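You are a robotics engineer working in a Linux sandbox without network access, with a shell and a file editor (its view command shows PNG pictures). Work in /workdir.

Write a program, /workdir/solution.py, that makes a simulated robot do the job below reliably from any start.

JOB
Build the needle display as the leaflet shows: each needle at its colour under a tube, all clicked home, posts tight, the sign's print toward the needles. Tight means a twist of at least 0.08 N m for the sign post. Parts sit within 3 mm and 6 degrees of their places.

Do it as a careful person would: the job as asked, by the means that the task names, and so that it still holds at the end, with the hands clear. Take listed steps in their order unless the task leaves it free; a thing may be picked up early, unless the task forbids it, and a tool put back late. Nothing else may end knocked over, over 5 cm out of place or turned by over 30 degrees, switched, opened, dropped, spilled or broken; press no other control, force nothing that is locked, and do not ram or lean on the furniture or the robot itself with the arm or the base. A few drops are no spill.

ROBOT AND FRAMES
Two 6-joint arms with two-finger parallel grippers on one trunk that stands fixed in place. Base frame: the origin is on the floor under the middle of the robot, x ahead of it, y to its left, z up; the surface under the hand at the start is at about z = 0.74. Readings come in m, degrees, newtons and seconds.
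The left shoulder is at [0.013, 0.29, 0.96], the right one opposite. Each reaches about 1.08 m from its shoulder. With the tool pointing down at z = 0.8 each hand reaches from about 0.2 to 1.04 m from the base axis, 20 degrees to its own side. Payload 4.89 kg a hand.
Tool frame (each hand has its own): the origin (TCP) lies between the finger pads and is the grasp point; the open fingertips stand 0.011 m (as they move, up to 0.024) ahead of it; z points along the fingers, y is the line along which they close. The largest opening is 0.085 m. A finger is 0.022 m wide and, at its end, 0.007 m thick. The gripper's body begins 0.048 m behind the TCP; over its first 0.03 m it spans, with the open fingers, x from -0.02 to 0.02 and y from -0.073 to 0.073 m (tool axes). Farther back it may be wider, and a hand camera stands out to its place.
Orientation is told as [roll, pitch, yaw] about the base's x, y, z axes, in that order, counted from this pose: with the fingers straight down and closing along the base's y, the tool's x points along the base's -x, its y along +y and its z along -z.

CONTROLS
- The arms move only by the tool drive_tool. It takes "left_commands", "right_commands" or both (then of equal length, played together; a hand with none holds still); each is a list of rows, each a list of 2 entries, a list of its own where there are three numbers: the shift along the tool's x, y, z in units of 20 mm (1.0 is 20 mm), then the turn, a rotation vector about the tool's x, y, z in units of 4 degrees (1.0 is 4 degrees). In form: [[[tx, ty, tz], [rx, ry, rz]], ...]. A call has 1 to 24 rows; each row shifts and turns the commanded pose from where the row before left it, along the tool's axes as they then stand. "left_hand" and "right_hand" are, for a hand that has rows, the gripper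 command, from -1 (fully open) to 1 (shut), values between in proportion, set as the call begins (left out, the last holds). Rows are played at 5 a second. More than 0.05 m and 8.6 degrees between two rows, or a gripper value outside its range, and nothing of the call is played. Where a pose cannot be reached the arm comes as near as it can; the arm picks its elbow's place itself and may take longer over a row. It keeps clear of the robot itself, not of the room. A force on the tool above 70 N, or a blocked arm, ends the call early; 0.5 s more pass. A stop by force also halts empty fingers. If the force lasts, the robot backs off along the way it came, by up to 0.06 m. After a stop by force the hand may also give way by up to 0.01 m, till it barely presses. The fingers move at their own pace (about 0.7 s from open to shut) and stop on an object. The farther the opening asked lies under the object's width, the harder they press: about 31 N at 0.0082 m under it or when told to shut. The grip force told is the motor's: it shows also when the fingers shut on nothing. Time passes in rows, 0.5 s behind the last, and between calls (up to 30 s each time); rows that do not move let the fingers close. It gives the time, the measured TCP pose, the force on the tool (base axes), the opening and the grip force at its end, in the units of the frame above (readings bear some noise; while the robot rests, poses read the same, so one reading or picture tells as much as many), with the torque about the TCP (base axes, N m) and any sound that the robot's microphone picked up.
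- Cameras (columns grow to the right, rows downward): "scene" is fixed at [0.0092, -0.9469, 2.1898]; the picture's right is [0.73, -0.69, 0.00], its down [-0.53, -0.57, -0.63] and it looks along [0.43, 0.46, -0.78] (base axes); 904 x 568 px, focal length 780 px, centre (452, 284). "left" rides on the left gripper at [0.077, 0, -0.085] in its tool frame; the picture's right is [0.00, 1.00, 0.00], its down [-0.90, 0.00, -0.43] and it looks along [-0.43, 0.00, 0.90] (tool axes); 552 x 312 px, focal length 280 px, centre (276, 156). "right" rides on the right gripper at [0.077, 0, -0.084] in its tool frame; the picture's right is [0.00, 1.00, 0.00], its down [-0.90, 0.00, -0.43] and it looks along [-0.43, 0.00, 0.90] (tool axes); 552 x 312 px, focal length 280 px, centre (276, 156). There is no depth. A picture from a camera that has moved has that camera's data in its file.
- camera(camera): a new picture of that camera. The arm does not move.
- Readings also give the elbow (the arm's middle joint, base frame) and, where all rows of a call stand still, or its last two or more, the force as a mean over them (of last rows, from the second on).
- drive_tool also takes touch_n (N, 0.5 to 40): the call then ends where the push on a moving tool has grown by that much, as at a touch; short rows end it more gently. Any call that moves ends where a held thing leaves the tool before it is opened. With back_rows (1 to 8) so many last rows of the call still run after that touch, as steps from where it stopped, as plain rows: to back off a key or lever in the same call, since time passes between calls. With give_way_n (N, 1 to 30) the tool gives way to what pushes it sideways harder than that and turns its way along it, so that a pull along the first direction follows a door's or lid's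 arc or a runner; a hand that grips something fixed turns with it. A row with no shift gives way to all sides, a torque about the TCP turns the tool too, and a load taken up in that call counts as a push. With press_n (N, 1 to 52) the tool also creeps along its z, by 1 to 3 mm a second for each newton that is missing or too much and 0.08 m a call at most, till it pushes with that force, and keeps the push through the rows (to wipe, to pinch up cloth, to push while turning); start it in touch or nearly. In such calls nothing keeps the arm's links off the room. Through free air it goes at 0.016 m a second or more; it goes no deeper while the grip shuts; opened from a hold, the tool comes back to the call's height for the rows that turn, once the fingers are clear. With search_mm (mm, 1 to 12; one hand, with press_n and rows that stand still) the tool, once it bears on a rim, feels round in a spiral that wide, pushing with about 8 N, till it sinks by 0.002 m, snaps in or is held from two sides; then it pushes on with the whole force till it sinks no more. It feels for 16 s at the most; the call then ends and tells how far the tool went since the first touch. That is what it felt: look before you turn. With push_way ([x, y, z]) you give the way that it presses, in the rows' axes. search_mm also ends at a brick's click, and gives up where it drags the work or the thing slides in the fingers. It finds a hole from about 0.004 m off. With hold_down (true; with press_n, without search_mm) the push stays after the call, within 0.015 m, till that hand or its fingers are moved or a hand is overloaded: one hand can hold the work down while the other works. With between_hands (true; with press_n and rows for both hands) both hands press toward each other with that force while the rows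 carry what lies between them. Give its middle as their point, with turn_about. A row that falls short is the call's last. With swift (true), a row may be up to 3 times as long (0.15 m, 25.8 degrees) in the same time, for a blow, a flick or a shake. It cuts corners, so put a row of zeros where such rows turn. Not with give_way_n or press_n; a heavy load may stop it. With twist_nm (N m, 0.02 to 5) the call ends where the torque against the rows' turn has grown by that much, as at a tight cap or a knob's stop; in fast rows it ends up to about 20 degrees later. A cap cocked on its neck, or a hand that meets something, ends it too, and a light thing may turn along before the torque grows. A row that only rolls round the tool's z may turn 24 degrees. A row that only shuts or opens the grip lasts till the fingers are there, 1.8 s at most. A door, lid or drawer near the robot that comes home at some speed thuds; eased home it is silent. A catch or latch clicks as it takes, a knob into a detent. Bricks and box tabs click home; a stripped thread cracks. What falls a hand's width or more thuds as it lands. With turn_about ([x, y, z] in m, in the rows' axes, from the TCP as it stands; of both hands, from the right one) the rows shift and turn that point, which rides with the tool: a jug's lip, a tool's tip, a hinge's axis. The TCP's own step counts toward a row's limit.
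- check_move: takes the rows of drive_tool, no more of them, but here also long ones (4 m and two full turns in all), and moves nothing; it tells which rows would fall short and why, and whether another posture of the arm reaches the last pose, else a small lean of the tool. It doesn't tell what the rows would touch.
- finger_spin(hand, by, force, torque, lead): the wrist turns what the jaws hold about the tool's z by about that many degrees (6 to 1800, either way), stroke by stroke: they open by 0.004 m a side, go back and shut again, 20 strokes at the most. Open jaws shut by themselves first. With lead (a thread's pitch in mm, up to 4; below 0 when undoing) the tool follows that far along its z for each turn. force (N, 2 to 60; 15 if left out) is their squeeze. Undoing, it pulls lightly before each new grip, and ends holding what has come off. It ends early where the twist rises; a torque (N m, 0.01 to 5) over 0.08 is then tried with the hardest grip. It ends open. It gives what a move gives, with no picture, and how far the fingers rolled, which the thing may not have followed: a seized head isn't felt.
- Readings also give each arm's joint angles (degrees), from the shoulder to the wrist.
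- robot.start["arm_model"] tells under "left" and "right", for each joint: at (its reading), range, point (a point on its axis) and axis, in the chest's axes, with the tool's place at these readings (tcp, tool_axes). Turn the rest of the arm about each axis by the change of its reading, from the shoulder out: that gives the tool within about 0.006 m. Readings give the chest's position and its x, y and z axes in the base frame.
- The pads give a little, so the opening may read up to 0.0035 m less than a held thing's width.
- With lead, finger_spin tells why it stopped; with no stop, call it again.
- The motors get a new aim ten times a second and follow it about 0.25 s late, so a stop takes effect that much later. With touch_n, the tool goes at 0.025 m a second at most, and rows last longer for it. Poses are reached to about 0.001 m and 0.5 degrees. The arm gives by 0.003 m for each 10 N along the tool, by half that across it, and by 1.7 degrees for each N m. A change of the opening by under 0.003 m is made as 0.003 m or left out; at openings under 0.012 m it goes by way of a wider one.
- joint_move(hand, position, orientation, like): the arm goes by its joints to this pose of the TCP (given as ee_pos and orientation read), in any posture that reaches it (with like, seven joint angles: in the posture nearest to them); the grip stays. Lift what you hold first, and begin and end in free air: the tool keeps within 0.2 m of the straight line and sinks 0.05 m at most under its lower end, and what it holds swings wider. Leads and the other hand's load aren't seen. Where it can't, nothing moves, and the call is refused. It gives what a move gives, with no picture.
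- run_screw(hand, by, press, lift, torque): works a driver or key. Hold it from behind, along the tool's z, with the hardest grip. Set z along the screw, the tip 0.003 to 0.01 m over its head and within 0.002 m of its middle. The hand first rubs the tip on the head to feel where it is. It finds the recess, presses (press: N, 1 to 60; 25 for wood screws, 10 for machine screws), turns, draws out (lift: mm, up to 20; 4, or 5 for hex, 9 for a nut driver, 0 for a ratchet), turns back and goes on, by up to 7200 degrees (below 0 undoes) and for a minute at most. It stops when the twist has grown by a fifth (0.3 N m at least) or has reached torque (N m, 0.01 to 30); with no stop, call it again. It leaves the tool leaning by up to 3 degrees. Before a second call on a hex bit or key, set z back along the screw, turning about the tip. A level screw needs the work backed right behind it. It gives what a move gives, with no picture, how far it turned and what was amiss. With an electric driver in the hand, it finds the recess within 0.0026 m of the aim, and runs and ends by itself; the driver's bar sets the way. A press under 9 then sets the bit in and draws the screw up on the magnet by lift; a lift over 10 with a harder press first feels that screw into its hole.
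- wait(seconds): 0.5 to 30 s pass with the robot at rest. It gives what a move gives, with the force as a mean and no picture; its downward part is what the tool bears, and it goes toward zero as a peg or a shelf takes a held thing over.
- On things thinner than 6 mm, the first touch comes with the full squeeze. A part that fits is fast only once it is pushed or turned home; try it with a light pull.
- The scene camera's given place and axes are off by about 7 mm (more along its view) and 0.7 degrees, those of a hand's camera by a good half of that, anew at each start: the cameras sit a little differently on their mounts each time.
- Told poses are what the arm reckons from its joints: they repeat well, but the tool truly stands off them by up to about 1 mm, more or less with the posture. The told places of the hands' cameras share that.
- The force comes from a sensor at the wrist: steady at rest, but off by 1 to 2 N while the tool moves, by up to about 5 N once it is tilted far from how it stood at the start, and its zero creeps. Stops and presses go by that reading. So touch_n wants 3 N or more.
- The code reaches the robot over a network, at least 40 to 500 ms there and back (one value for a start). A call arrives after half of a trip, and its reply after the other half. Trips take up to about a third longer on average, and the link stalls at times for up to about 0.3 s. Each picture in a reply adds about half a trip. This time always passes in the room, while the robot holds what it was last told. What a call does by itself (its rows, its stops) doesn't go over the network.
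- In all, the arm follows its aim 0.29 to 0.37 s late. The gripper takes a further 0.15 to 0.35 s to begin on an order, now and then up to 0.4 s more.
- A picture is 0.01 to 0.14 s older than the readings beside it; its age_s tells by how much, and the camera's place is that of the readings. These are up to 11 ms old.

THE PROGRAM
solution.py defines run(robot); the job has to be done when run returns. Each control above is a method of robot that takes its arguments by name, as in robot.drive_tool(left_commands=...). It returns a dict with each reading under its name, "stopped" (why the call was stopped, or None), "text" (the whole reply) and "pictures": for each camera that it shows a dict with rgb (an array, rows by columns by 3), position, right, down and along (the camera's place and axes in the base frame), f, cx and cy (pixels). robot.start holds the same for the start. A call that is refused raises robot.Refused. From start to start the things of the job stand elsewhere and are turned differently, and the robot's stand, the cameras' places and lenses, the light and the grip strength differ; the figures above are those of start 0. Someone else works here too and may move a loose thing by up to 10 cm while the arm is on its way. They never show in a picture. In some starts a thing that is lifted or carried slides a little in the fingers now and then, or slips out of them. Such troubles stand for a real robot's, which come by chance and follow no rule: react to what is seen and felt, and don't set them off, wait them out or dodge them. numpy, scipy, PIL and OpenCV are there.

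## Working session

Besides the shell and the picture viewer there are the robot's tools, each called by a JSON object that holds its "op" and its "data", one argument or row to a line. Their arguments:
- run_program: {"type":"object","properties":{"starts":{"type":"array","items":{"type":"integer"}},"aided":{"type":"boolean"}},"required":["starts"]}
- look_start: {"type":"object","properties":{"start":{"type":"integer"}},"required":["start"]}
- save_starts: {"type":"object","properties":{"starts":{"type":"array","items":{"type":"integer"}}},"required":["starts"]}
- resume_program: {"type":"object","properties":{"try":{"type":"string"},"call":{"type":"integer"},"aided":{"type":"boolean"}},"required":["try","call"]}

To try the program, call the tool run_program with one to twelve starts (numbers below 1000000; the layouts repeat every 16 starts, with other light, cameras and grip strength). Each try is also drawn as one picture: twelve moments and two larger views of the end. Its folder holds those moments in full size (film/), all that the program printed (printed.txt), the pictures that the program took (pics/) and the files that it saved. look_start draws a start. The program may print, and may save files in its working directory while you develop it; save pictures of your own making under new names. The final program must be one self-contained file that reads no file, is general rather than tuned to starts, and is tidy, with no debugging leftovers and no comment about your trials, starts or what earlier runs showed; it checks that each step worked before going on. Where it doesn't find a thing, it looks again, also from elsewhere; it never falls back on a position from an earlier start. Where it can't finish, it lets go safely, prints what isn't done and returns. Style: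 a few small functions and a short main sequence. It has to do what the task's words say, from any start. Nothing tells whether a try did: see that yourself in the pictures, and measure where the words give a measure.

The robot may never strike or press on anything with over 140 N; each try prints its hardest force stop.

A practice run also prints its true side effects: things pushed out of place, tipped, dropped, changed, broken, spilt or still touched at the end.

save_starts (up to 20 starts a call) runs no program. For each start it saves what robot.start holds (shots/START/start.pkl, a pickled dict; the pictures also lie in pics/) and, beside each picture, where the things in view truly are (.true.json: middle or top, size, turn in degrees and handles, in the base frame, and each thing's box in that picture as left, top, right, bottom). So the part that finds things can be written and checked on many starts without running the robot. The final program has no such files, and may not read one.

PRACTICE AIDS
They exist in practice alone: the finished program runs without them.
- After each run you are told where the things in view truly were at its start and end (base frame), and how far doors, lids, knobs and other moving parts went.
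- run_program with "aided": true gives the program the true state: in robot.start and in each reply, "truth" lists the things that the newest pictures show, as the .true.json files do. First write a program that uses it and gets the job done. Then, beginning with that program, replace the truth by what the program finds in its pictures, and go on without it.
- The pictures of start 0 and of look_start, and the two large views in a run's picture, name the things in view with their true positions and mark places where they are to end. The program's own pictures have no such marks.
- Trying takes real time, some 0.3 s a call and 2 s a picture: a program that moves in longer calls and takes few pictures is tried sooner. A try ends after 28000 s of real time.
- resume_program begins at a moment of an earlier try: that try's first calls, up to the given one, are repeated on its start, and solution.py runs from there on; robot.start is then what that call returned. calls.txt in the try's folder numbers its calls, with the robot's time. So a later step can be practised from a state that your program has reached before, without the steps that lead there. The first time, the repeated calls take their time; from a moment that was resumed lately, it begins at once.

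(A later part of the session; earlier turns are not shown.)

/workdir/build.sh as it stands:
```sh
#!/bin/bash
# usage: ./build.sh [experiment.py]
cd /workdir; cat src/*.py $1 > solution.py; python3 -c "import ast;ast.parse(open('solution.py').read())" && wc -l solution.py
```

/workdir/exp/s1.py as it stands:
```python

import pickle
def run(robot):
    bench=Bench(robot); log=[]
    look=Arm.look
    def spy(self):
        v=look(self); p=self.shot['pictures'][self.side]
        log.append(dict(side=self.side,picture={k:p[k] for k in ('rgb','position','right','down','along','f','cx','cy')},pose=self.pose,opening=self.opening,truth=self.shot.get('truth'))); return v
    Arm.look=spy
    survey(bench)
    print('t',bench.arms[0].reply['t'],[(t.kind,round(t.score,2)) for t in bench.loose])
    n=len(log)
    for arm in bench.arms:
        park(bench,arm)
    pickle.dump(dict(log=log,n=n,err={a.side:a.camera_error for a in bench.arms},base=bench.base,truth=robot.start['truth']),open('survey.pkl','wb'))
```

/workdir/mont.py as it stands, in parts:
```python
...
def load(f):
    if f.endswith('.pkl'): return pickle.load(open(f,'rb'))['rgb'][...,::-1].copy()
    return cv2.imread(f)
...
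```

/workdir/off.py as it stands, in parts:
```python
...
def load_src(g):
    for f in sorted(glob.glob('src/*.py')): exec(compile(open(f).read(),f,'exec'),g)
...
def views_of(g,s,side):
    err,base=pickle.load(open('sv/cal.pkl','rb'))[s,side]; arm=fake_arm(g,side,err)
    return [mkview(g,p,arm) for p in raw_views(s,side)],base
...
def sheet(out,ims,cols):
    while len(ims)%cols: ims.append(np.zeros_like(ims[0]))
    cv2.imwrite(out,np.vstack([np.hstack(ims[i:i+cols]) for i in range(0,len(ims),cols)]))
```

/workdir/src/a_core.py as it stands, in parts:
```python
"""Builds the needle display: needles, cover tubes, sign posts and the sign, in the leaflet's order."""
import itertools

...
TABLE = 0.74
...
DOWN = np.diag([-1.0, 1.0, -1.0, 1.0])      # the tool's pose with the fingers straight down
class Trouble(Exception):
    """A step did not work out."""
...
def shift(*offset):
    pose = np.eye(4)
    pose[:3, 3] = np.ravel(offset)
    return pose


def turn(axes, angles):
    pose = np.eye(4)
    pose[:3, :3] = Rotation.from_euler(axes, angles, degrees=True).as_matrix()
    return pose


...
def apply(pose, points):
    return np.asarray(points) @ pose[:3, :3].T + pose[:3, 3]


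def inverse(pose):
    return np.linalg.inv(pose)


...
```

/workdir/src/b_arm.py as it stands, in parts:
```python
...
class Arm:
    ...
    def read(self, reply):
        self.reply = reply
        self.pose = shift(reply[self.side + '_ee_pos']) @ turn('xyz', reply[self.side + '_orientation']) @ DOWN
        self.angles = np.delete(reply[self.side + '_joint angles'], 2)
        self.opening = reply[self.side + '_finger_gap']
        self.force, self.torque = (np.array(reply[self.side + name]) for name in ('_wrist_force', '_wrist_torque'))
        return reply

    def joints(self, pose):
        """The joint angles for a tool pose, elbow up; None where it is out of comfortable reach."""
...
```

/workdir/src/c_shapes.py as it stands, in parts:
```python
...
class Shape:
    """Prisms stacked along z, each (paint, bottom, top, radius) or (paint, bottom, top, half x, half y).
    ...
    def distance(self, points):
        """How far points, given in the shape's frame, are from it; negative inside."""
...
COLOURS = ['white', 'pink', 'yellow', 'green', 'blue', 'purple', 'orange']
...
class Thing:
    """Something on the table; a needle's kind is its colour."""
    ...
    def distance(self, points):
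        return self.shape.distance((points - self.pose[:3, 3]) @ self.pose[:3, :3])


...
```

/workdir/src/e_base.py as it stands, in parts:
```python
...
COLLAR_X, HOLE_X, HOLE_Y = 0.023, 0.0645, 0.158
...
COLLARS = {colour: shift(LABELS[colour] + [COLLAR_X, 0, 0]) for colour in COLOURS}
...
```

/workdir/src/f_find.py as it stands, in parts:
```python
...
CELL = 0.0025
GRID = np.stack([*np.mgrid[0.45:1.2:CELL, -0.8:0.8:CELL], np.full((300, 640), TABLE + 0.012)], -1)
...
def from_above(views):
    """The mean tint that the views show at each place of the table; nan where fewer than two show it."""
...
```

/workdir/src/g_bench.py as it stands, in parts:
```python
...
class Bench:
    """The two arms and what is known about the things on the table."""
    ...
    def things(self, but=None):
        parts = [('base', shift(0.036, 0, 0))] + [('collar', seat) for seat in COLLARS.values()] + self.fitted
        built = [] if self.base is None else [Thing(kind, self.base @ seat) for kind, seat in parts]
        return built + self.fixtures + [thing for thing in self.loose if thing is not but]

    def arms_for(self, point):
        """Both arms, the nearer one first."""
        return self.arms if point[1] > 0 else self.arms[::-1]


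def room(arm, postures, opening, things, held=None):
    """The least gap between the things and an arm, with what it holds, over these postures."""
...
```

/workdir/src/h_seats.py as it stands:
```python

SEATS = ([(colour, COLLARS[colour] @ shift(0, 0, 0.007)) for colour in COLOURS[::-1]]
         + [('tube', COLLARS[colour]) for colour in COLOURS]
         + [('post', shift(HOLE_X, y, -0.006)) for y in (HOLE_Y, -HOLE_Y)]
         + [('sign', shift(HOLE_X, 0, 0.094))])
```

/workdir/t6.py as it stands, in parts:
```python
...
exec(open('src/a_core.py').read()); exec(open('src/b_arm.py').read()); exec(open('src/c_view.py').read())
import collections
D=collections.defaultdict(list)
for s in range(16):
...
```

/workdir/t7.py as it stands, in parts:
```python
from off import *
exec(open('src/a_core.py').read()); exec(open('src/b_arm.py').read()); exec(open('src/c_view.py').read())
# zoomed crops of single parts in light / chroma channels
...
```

```bash
cd /workdir; rm src/h_seats.py; cat > src/h_pick.py <<'E'


# ---------------------------------------------------------------- taking hold

RISE = 0.075            # the hand comes straight down onto everything from this height
ROOMY, TIGHT = 0.008, -0.002
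EASY_POSTURE = np.array([0, 30, 75, 105, 90, 0])
GRIP_HEIGHTS = {'tube': (0.053, 0.042), 'post': (0.08, 0.08), **{colour: (0.008, 0.013) for colour in COLOURS}}


def grasp(height, lean, depth, corner=0):
    """The tool's pose in a part's frame, with the fingertips' middle, or a corner, that deep beyond its axis."""
    return shift(depth, 0, height) @ turn('y', -lean) @ DOWN @ shift(0.011 * corner, 0, -0.0228)


def seating_grasps(part):
    """The grasps from which a part can go straight to its seat."""
    if part.kind == 'sign':
        return [turn('z', side) @ grasp(0.008, lean, 0) for side in (90, -90) for lean in (10, 20, 30)]
    upright, lying = GRIP_HEIGHTS[part.kind]
    if part.standing:
        return [grasp(upright, lean, 0.003) for lean in (15, 25, 35)]
    return [grasp(lying, lean, lying_depth(part), 1) for lean in (38, 45, 52)]


def carrying_grasps(part):
    """The grasps from above by which a lying part can be laid down elsewhere."""
    length = 2 * part.shape.half_length if part.kind != 'tube' else 0.06
    return [grasp(share * length + 0.011 * np.sign(90 - lean), lean, lying_depth(part), np.sign(90 - lean))
            @ turn('z', flip) for share in (0.25, 0.5, 0.75) for lean in (60, 85, 120) for flip in (0, 180)]


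def lying_depth(part):
    return part.shape.radius - 0.0024


def openings(part):
    """The openings with which the fingers come down on a part, and with which they leave it."""
    width = 2 * part.shape.radius
    return width + 0.009, width + 0.006


def spins(part, pose):
    """The poses of a part that come to the same as this one."""
    round_and_upright = part.kind != 'sign' and pose[2, 2] > 0.95
    return [pose @ turn('z', angle) for angle in range(0, 360, 15)] if round_and_upright else [pose]


def access(arm, pose, opening, things):
    """How good a pose is to come straight down to: the room on the way, less a little for an awkward posture."""
    angles = arm.joints(pose)
    gap = room(arm, [angles], opening, things)
    if gap < TIGHT:
        return -np.inf
    way = [arm.joints(shift(0, 0, z) @ pose) for z in (0.006, 0.02, 0.04, 0.06, RISE + 0.005)]
    gap = min(ROOMY, gap + 0.006 * (gap > 0.0005), room(arm, way, opening, things))
    return gap - 6e-6 * np.abs(angles - EASY_POSTURE).sum() if gap > TIGHT else -np.inf


def best_pose(arm, poses, grip, opening, things):
    """The merit of the best of a part's poses for a grasp, and that pose."""
    return max(((access(arm, pose @ grip, opening, things), pose) for pose in poses), key=lambda way: way[0])


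def direct_plans(bench, arm, parts, seat):
    """(merit, arm, part, its pose, grasp, its goal) for each way to take a part straight to its seat."""
    goals = {}
    for part in parts:
        for k, grip in enumerate(seating_grasps(part)):
            merit, pose = best_pose(arm, spins(part, part.pose), grip, openings(part)[0], bench.things(part))
            if merit > -np.inf:
                if (part.standing, k) not in goals:
                    goals[part.standing, k] = best_pose(arm, spins(part, bench.base @ seat), grip,
                                                        openings(part)[1], bench.things(part))
                goal_merit, goal = goals[part.standing, k]
                yield min(merit, goal_merit) + 0.1 * max(merit, goal_merit), arm, part, pose, grip, goal


def resting_places(bench, arm, part):
    """Poses on bare table, near the arm, in which a part can lie with room all round."""
    far = ndimage.distance_transform_edt(ndimage.binary_closing(bench.bare, iterations=2)) * CELL
    points = GRID[::8, ::8][far[::8, ::8] > 0.035]
    gaps = np.min([thing.distance(points) for thing in bench.things(part) if thing.kind != 'leaflet'], 0)
    cost = np.linalg.norm(apply(arm.mirror, points) - [0.72, -0.3, TABLE], axis=1) - 8 * np.minimum(gaps, 0.075)
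    middle = shift(0, 0, -part.shape.points[:, 2].max() / 2)
    return [shift(x, y, TABLE + part.shape.radius) @ turn('yz', [90, yaw]) @ middle
            for x, y, _ in points[np.argsort(cost)[:12:4]] for yaw in range(0, 360, 30)]


def detour_plans(bench, arm, parts):
    """As direct_plans, for laying a part down where it can then be taken to its seat."""
    for part in parts:
        if part.standing or part.kind == 'sign':
            continue
        things, (wide, narrow) = bench.things(part), openings(part)
        grips = sorted(((access(arm, part.pose @ grip, wide, things), grip) for grip in carrying_grasps(part)),
                       key=lambda way: -way[0])
        yield from ()
E
echo
```

```text
(no output)
```

```bash
cd /workdir; python3 - <<'E'
p='src/h_pick.py'; s=open(p).read()
s=s[:s.index("def direct_plans")]
s=s.replace("for lean in (15, 25, 35)]","for lean in (15, 25, 35, 45)]")
s+='''def direct_plans(bench, arm, parts, seat):
    """The ways for an arm to take one of these parts straight to the seat."""
    goals = {}
    for part in parts:
        things, (wide, narrow) = bench.things(part), openings(part)
        for k, grip in enumerate(seating_grasps(part)):
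            merit, part_pose = best_pose(arm, spins(part, part.pose), grip, wide, things)
            if merit > -np.inf:
                if (part.standing, k) not in goals:
                    goals[part.standing, k] = best_pose(arm, spins(part, bench.base @ seat), grip, narrow, things)
                merits = sorted([merit, goals[part.standing, k][0]])
                yield Plan(0.9 * merits[0] + 0.1 * merits[1], arm, part, inverse(part.pose) @ part_pose @ grip,
                           goals[part.standing, k][1] @ grip, True)


def resting_places(bench, arm, part):
    """Poses on bare table in which a part can lie with room all round, and be taken from to its seat."""
    inland = ndimage.distance_transform_edt(ndimage.binary_closing(bench.bare, iterations=2)) * CELL
    points, things = GRID[::8, ::8][inland[::8, ::8] > 0.035], bench.things()
    gaps = np.min([thing.distance(points) for thing in things], 0)
    cost = np.linalg.norm(apply(arm.mirror, points) - [0.72, -0.25, TABLE], axis=1) - 12 * np.minimum(gaps, 0.075)
    middle = shift(0, 0, -part.shape.points[:, 2].max() / 2)
    poses = [shift(x, y, TABLE + part.shape.radius) @ turn('yz', [90, yaw]) @ middle
             for x, y, _ in points[np.argsort(cost)[:12:4]] for yaw in range(0, 360, 30)]
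    return [pose for pose in poses if access(arm, pose @ seating_grasps(part)[1], openings(part)[0], things) > 0.004
            and room_for(Thing(part.kind, pose), things) > 0.008]


def room_for(part, things):
    return min(thing.distance(apply(part.pose, part.shape.points)).min() for thing in things)


def detour_plans(bench, arm, parts):
    """The ways for an arm to lay one of these parts down where it is easier to take."""
    lying = [part for part in parts if not part.standing and part.kind != 'sign']
    ways = [(access(arm, part.pose @ grip, openings(part)[0], bench.things(part)), part, grip)
            for part in lying for grip in carrying_grasps(part)]
    places = resting_places(bench, arm, lying[0]) if lying else []
    for merit, part, grip in sorted(ways, key=lambda way: -way[0])[:6 if places else 0]:
        goal_merit, goal = best_pose(arm, places, grip, openings(part)[1], bench.things(part))
        yield Plan(min(merit, goal_merit) - 0.003, arm, part, grip, goal @ grip, False)


def choose(bench, kind, seat):
    """The best plan for getting a part of this kind to its seat, or nearer to that."""
    parts = [part for part in bench.loose if part.kind == kind]
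    if not parts:
        raise Trouble('no %s is to be seen' % title(kind))
    plans, arms = [], bench.arms_for(np.mean([part.anchor for part in parts], 0))
    for source in [f(bench, arm, parts, *more) for f, more in ((direct_plans, [seat]), (detour_plans, [])) for arm in arms]:
        plans += [plan for plan in source if plan.merit > -np.inf]
        if any(plan.merit > 0.002 for plan in plans):
            break
    if not plans:
        raise Trouble('the fingers cannot get at the %s' % title(kind))
    return max(plans, key=lambda plan: plan.merit)


def title(kind):
    return kind + ' needle' if kind in COLOURS else kind
'''
s=s.replace('''

def grasp(height''','''
# A grip is the tool's pose in the part's frame; the goal is the tool's pose when it lets go.
Plan = collections.namedtuple('Plan', 'merit arm part grip goal seats')


def grasp(height''',1)
open(p,'w').write(s)
p='src/a_core.py'; s=open(p).read()
s=s.replace("import itertools","import collections\nimport itertools"); open(p,'w').write(s)
p='src/e_base.py'; s=open(p).read()
s=s.replace('''for colour in COLOURS}


def label_middle''','''for colour in COLOURS}
SEATS = ([(colour, COLLARS[colour] @ shift(0, 0, 0.007)) for colour in COLOURS[::-1]]
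         + [('tube', COLLARS[colour]) for colour in COLOURS]
         + [('post', shift(HOLE_X, y, -0.006)) for y in (HOLE_Y, -HOLE_Y)]
         + [('sign', shift(HOLE_X, 0, 0.094))])


def label_middle'''); open(p,'w').write(s)
E
cat > p1.py <<'E'
"""offline planner test on true layouts"""
from off import *
G=globals(); load_src(G)
import time,sys
def true_world(s):
    W=pickle.load(open('sv/world%d.pkl'%(0 if s<8 else 8),'rb'))[s]
    class Rb: start=pickle.load(open(f'shots/{s}/start.pkl','rb'))
    b=Bench(Rb); T=[Thing(k,p,Shape(*pc) if k in('board','studs') else None) for k,p,pc in W]
    b.base=T[0].pose@shift(-.036,0,0); b.fixtures=[t for t in T if t.kind in('board','studs','leaflet')]
    for k,n in [('sign',1),('tube',7),('post',2)]+[(c,1) for c in COLOURS]: b.loose+=[t for t in T if t.kind==k][:n]
    for t in b.loose:
        if t.kind=='sign' and s in (1,6,8,9,12,15) and t.pose[0,0]>0: t.pose=t.pose@turn('z',180)
        if t.kind=='sign' and s not in (1,6,8,9,12,15) and t.pose[0,0]<0: t.pose=t.pose@turn('z',180)
    VR,_=views_of(G,s,'right'); VL,_=views_of(G,s,'left'); plan=from_above(VR+VL)
    b.bare=(np.abs(plan) < [0.08, 0.08, 0.35]).all(-1)
    return b
if __name__=='__main__':
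  for s in map(int,sys.argv[1:]):
    b=true_world(s); o=[]; t0=time.time()
    for kind,seat in SEATS:
        for _ in range(3):
            try: p=choose(b,kind,seat)
            except Trouble as e: o.append('!!'+kind); break
            lean=np.degrees(np.arccos(-p.grip[2,2]))
            o.append('%s%s%s%.0f:%.1f'%(kind[:2],p.arm.side[0].upper(),'' if p.seats else '~',lean,p.merit*1000))
            if p.seats: b.loose.remove(p.part); break
            p.part.pose=p.goal@inverse(p.grip)
        b.fitted.append((kind,seat))
    print(s,'%.0fs'%(time.time()-t0),' '.join(o),flush=True)
E
(python3 p1.py 0 1 2 3 4 5 6 7 > /tmp/a.txt 2>&1 &  python3 p1.py 8 9 10 11 12 13 14 15 > /tmp/b.txt 2>&1; wait); cat /tmp/a.txt /tmp/b.txt
```

```text
0 51s !!orange !!purple blL15:-0.9 grL15:0.2 yeL15:-1.3 piL15:-1.3 whL15:-1.2 tuR52:6.9 tuL45:5.9 tuR~85:4.3 tuR52:6.2 tuR~120:4.1 tuR52:6.2 tuR~120:3.8 tuR45:6.9 tuR38:-2.1 !!tube poR25:7.3 poR15:7.5 siR10:7.0
1 36s orL15:-1.3 puL15:-1.3 blL15:-1.3 grL15:-2.8 yeL15:-2.2 piL15:-1.3 whL15:-1.3 tuR25:7.2 tuR45:6.8 tuR52:6.2 tuR~120:4.0 tuR38:7.1 tuR~120:3.9 tuR38:7.1 tuR~120:3.3 tuR52:6.1 tuR~60:2.4 tuR38:7.1 poR35:7.1 !!post siR30:6.8
2 54s orL15:-1.3 puL15:-1.3 blL15:-1.2 grL15:-1.0 yeL15:-1.3 piL15:-1.3 !!white tuR35:7.1 tuR38:6.9 tuR52:6.5 tuR~60:1.1 tuR52:6.4 tuR45:-0.7 !!tube !!tube !!post poR15:7.5 !!sign
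3 22s !!orange puL15:-1.3 blL15:-1.3 grL15:0.2 yeL15:-1.2 piL15:-1.3 whL15:-1.2 tuR52:6.9 tuR52:6.8 tuR52:6.4 tuR52:6.1 tuL38:3.6 tuR~60:2.5 tuR38:6.9 !!tube poR25:7.3 poR25:7.3 siR20:7.0
4 41s !!orange puL15:-1.4 blL15:-1.3 grL15:-1.4 yeL15:-1.3 piL15:-1.3 whL15:-1.3 tuR15:7.4 tuR38:7.1 tuR~120:4.4 tuR52:6.2 tuR~85:4.2 tuR52:6.2 tuR~60:1.2 tuR45:6.9 tuR~120:-4.3 tuR52:6.6 !!tube poR25:7.3 poR15:7.6 siR20:7.0
5 28s orL15:-1.3 puL15:-1.3 blL15:-1.3 grL15:-1.3 yeL15:-1.3 piL15:-1.2 whL15:-1.2 tuR15:7.3 tuR52:6.5 tuR38:7.1 tuR52:6.4 tuL38:3.7 !!tube !!tube poR25:7.2 poR15:7.6 siL20:6.9
6 33s !!orange puL15:-1.3 blL15:-1.4 grL15:0.1 yeL15:-1.3 piL15:-1.3 whL15:-1.2 tuR15:7.4 tuR38:7.1 tuR38:7.1 tuR45:6.9 tuR52:6.8 tuR~85:1.8 tuR52:6.2 !!tube poR25:7.3 poR15:7.6 siL30:6.7
7 35s !!orange puL15:-1.3 blL15:-1.3 grL15:0.2 yeL15:-1.3 piL15:-1.2 whL15:-1.2 tuR15:7.4 tuR15:7.2 tuR38:6.8 tuR52:2.8 tuR~85:4.0 tuR52:6.2 tuR~60:4.0 tuR52:6.2 tuR~120:1.4 tuR45:6.9 poR25:7.3 poR15:7.6 siR20:6.9
8 33s !!orange !!purple !!blue grL15:-2.1 !!yellow piL15:-1.3 whL15:-1.3 tuR25:7.3 tuR52:6.6 tuR52:6.3 tuR52:6.3 tuR52:6.2 tuR~85:4.3 tuR52:6.1 !!tube poR35:7.2 !!post !!sign
9 24s orL15:-1.4 puL15:-1.5 blL15:-1.4 !!green yeL15:-1.4 piL15:-1.4 whL15:-1.4 tuR25:7.2 tuR38:6.9 tuR52:6.7 tuR52:6.7 tuL45:6.0 tuR~85:4.6 tuR38:7.1 tuR~120:4.2 tuR52:6.2 poR35:7.1 poR15:7.5 siL10:6.9
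10 33s !!orange !!purple blL15:-1.3 grL15:0.2 yeL15:-1.3 piL15:-1.3 whL15:-1.2 tuR45:7.2 tuR52:6.9 tuR38:5.9 tuR~85:4.4 tuR52:6.3 tuR~120:2.1 tuR52:6.1 tuR52:6.1 tuR~85:1.3 tuR52:6.2 poR15:7.3 poR15:7.6 siR20:7.0
11 36s orL15:-1.4 puL15:-1.4 blL15:-0.8 grL15:-0.1 !!yellow piL15:-2.4 !!white tuR15:7.3 tuR15:7.2 tuR38:7.0 tuR38:7.1 tuR52:6.7 tuR~120:4.1 tuR52:6.1 tuR38:-2.2 poR25:7.2 !!post siL20:6.9
12 50s orL15:-1.3 puL15:-1.3 blL15:-1.0 grL15:-0.3 yeL15:-1.2 piL15:-1.3 whL15:-1.2 tuR15:7.3 tuR52:6.4 tuR~60:3.9 tuR52:6.3 tuR~60:2.1 tuR38:7.1 tuR~120:-3.8 tuR38:7.1 !!tube !!tube poR25:7.2 poR15:7.6 siR20:6.8
13 29s orL15:-1.3 puL15:-1.4 blL15:-1.3 grL15:0.1 yeL15:-1.2 piL15:-1.3 whL15:-1.3 tuR15:7.3 tuR15:7.2 tuR38:7.1 tuR~60:4.7 tuR38:7.1 tuR~85:4.1 tuR45:7.0 tuR52:6.5 tuR~85:3.1 tuR52:6.2 poR25:7.2 poR15:7.5 siL20:6.9
14 66s orL15:-1.4 puL15:-1.4 blL15:-1.4 grL15:0.1 yeL15:-1.0 piL15:-1.3 !!white tuR15:7.3 tuR~85:4.6 tuR45:6.9 !!tube !!tube !!tube !!tube !!tube poR25:7.2 poR25:7.4 siL30:6.9
15 34s !!orange puL15:-1.3 blL15:-1.4 grL15:0.1 yeL15:-1.3 piL15:-1.3 whL15:-1.2 tuR52:6.7 tuR38:7.1 tuR52:6.3 tuR52:6.3 tuR52:6.1 !!tube !!tube poR25:7.3 poR15:7.5 siR10:6.9
```

```bash
cd /workdir; python3 - <<'E'
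from off import *
G=globals(); load_src(G)
from p1 import true_world
ims=[]
for s in range(16):
    b=true_world(s); im=np.full((480,400,3),230,np.uint8)
    px=lambda p:(int((-.08-p[1])*780),int((1.12-p[0])*860))
    px=lambda p:(int((-.10-p[1])*800),int((1.14-p[0])*800))
    for t in b.fixtures+b.things()[:1]:
        if t.kind=='studs': continue
        pts=apply(t.pose,t.shape.points); pts=pts[pts[:,2]<.80]
        cv2.polylines(im,[cv2.convexHull(np.int32([px(p) for p in pts]))],True,(200,100,0),1)
    for t in b.loose:
        for k,(paint,e) in enumerate(t.shape.rims):
            cv2.polylines(im,[cv2.convexHull(np.int32([px(p) for p in apply(t.pose,e[0])]))],True,(0,0,255) if paint=='red' else (0,0,0),1)
        if t.kind=='tube': cv2.putText(im,'%d'%round(1000*(apply(t.pose,[0,0,.0375])[2]-.74)),px(apply(t.pose,[0,0,.03])+[-.004,.008,0]),0,.33,(0,120,0),1)
    cv2.putText(im,'%d  base %.3f %.3f'%(s,*b.base[:2,3]),(5,15),0,.5,(0,0,0),1); im[:,-1]=0; im[-1]=0
    ims.append(im)
sheet('view/lay.png',ims,4)
E
```

```text
(no output)
```

View /workdir/view/lay.png

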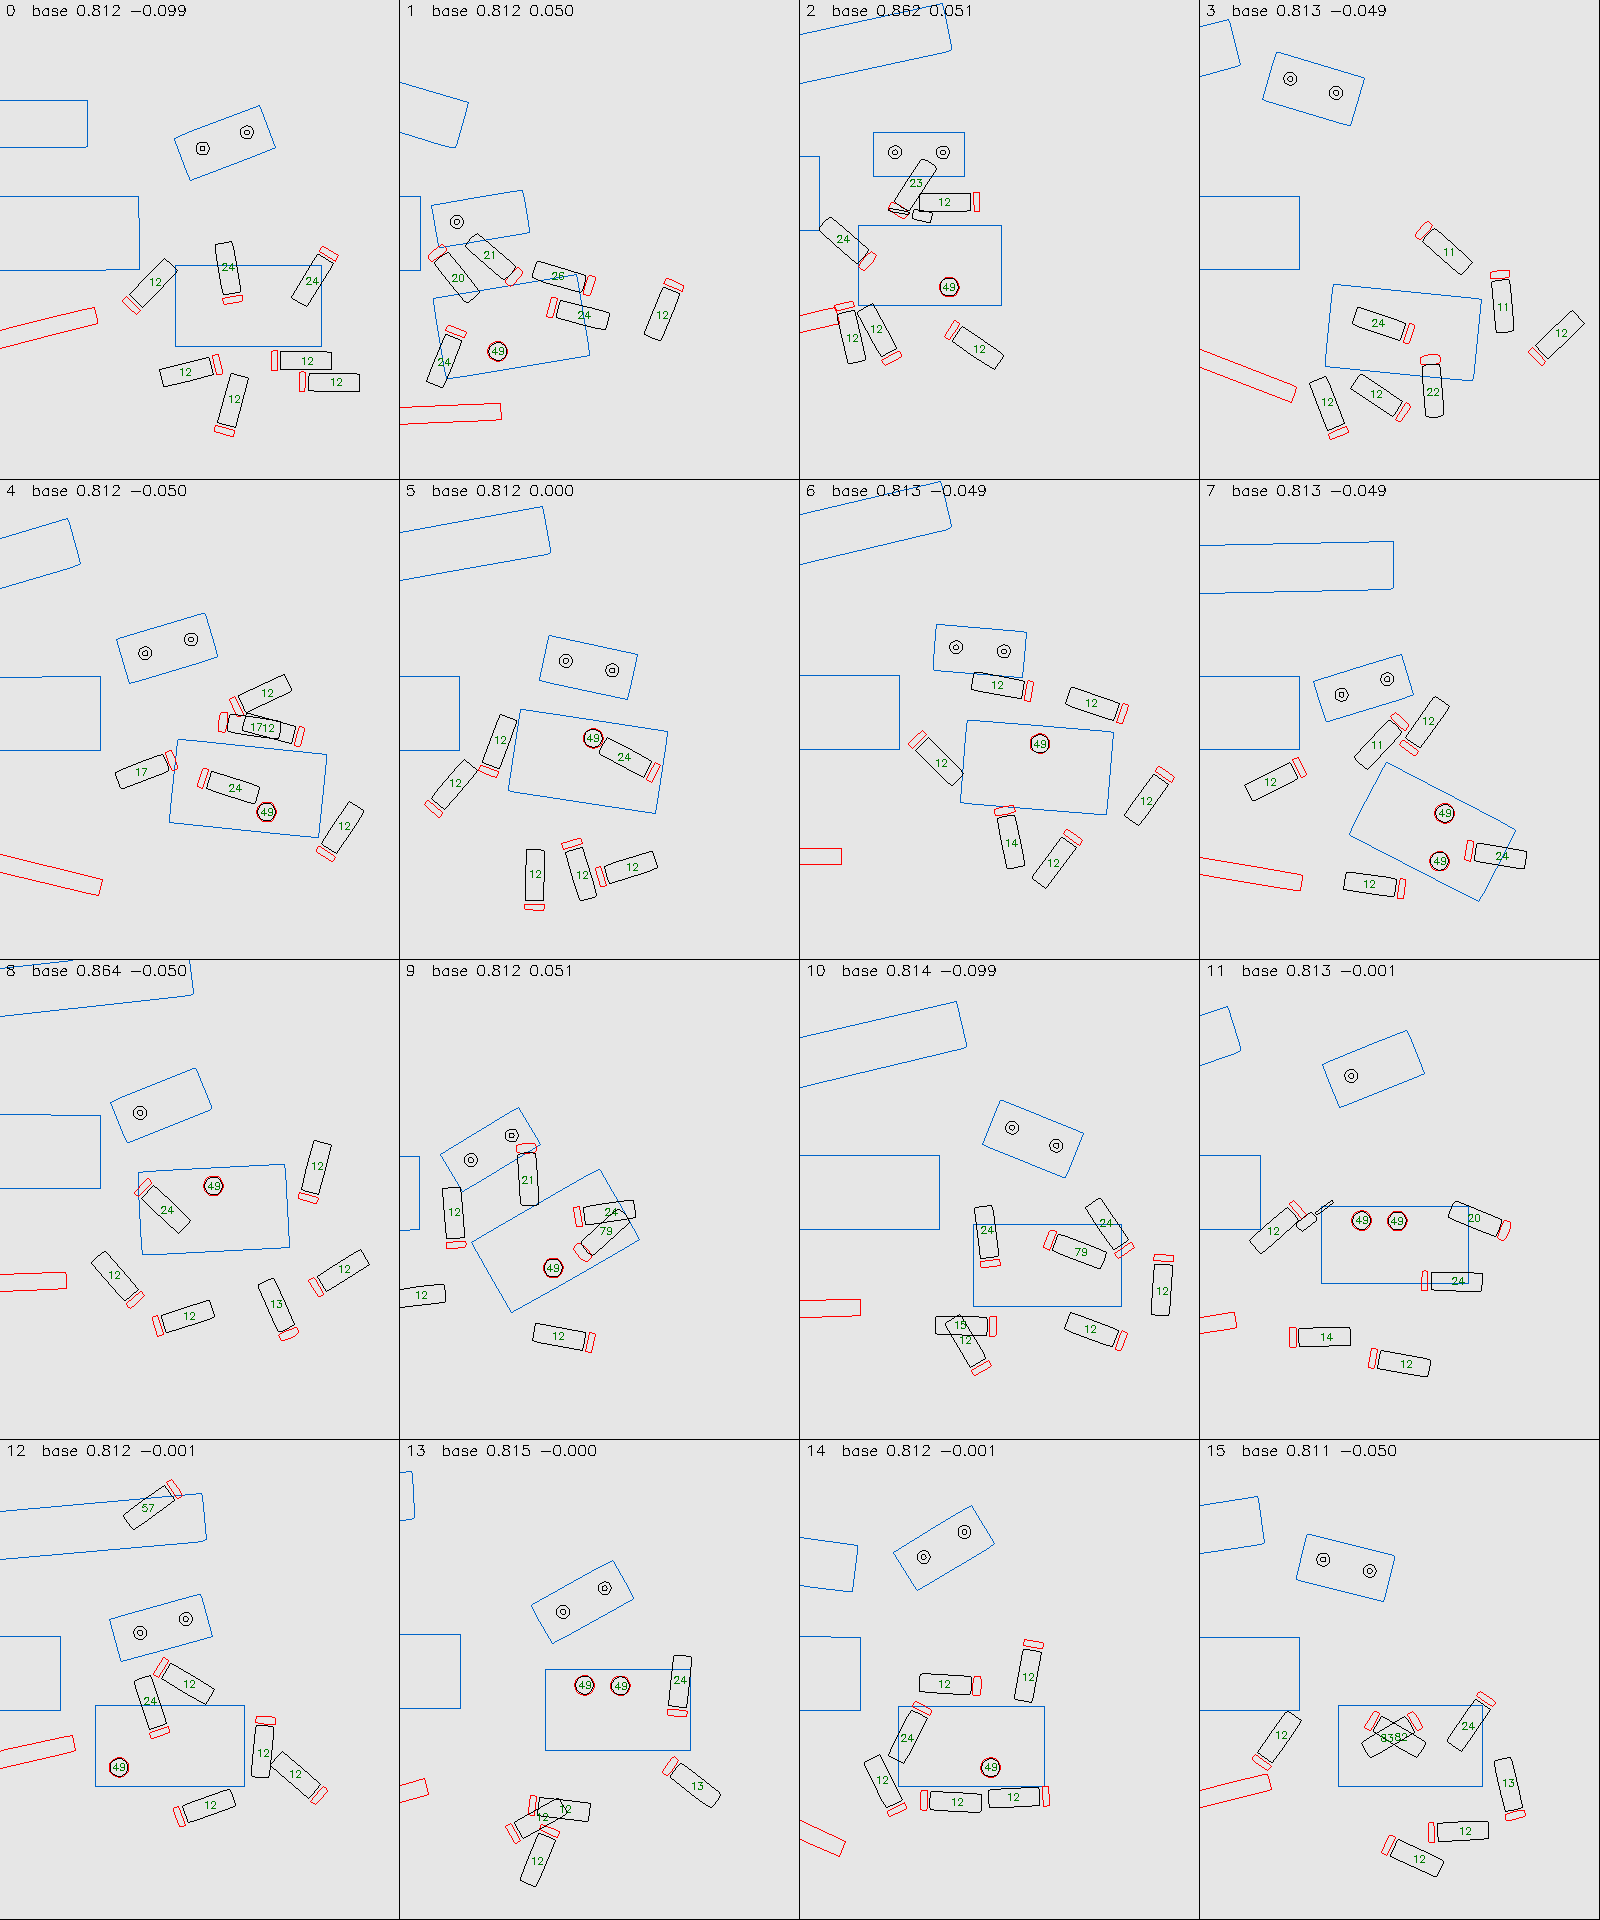

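```bash
cd /workdir
sed -i "s/print('t',bench.arms\[0\].reply\['t'\].*/print([round(float(t.score),2) for t in bench.loose])/" exp/s1.py; mv src/h_pick.py /tmp/h_pick.py; ./build.sh exp/s1.py; mv /tmp/h_pick.py src/
```

```text
779 solution.py
```

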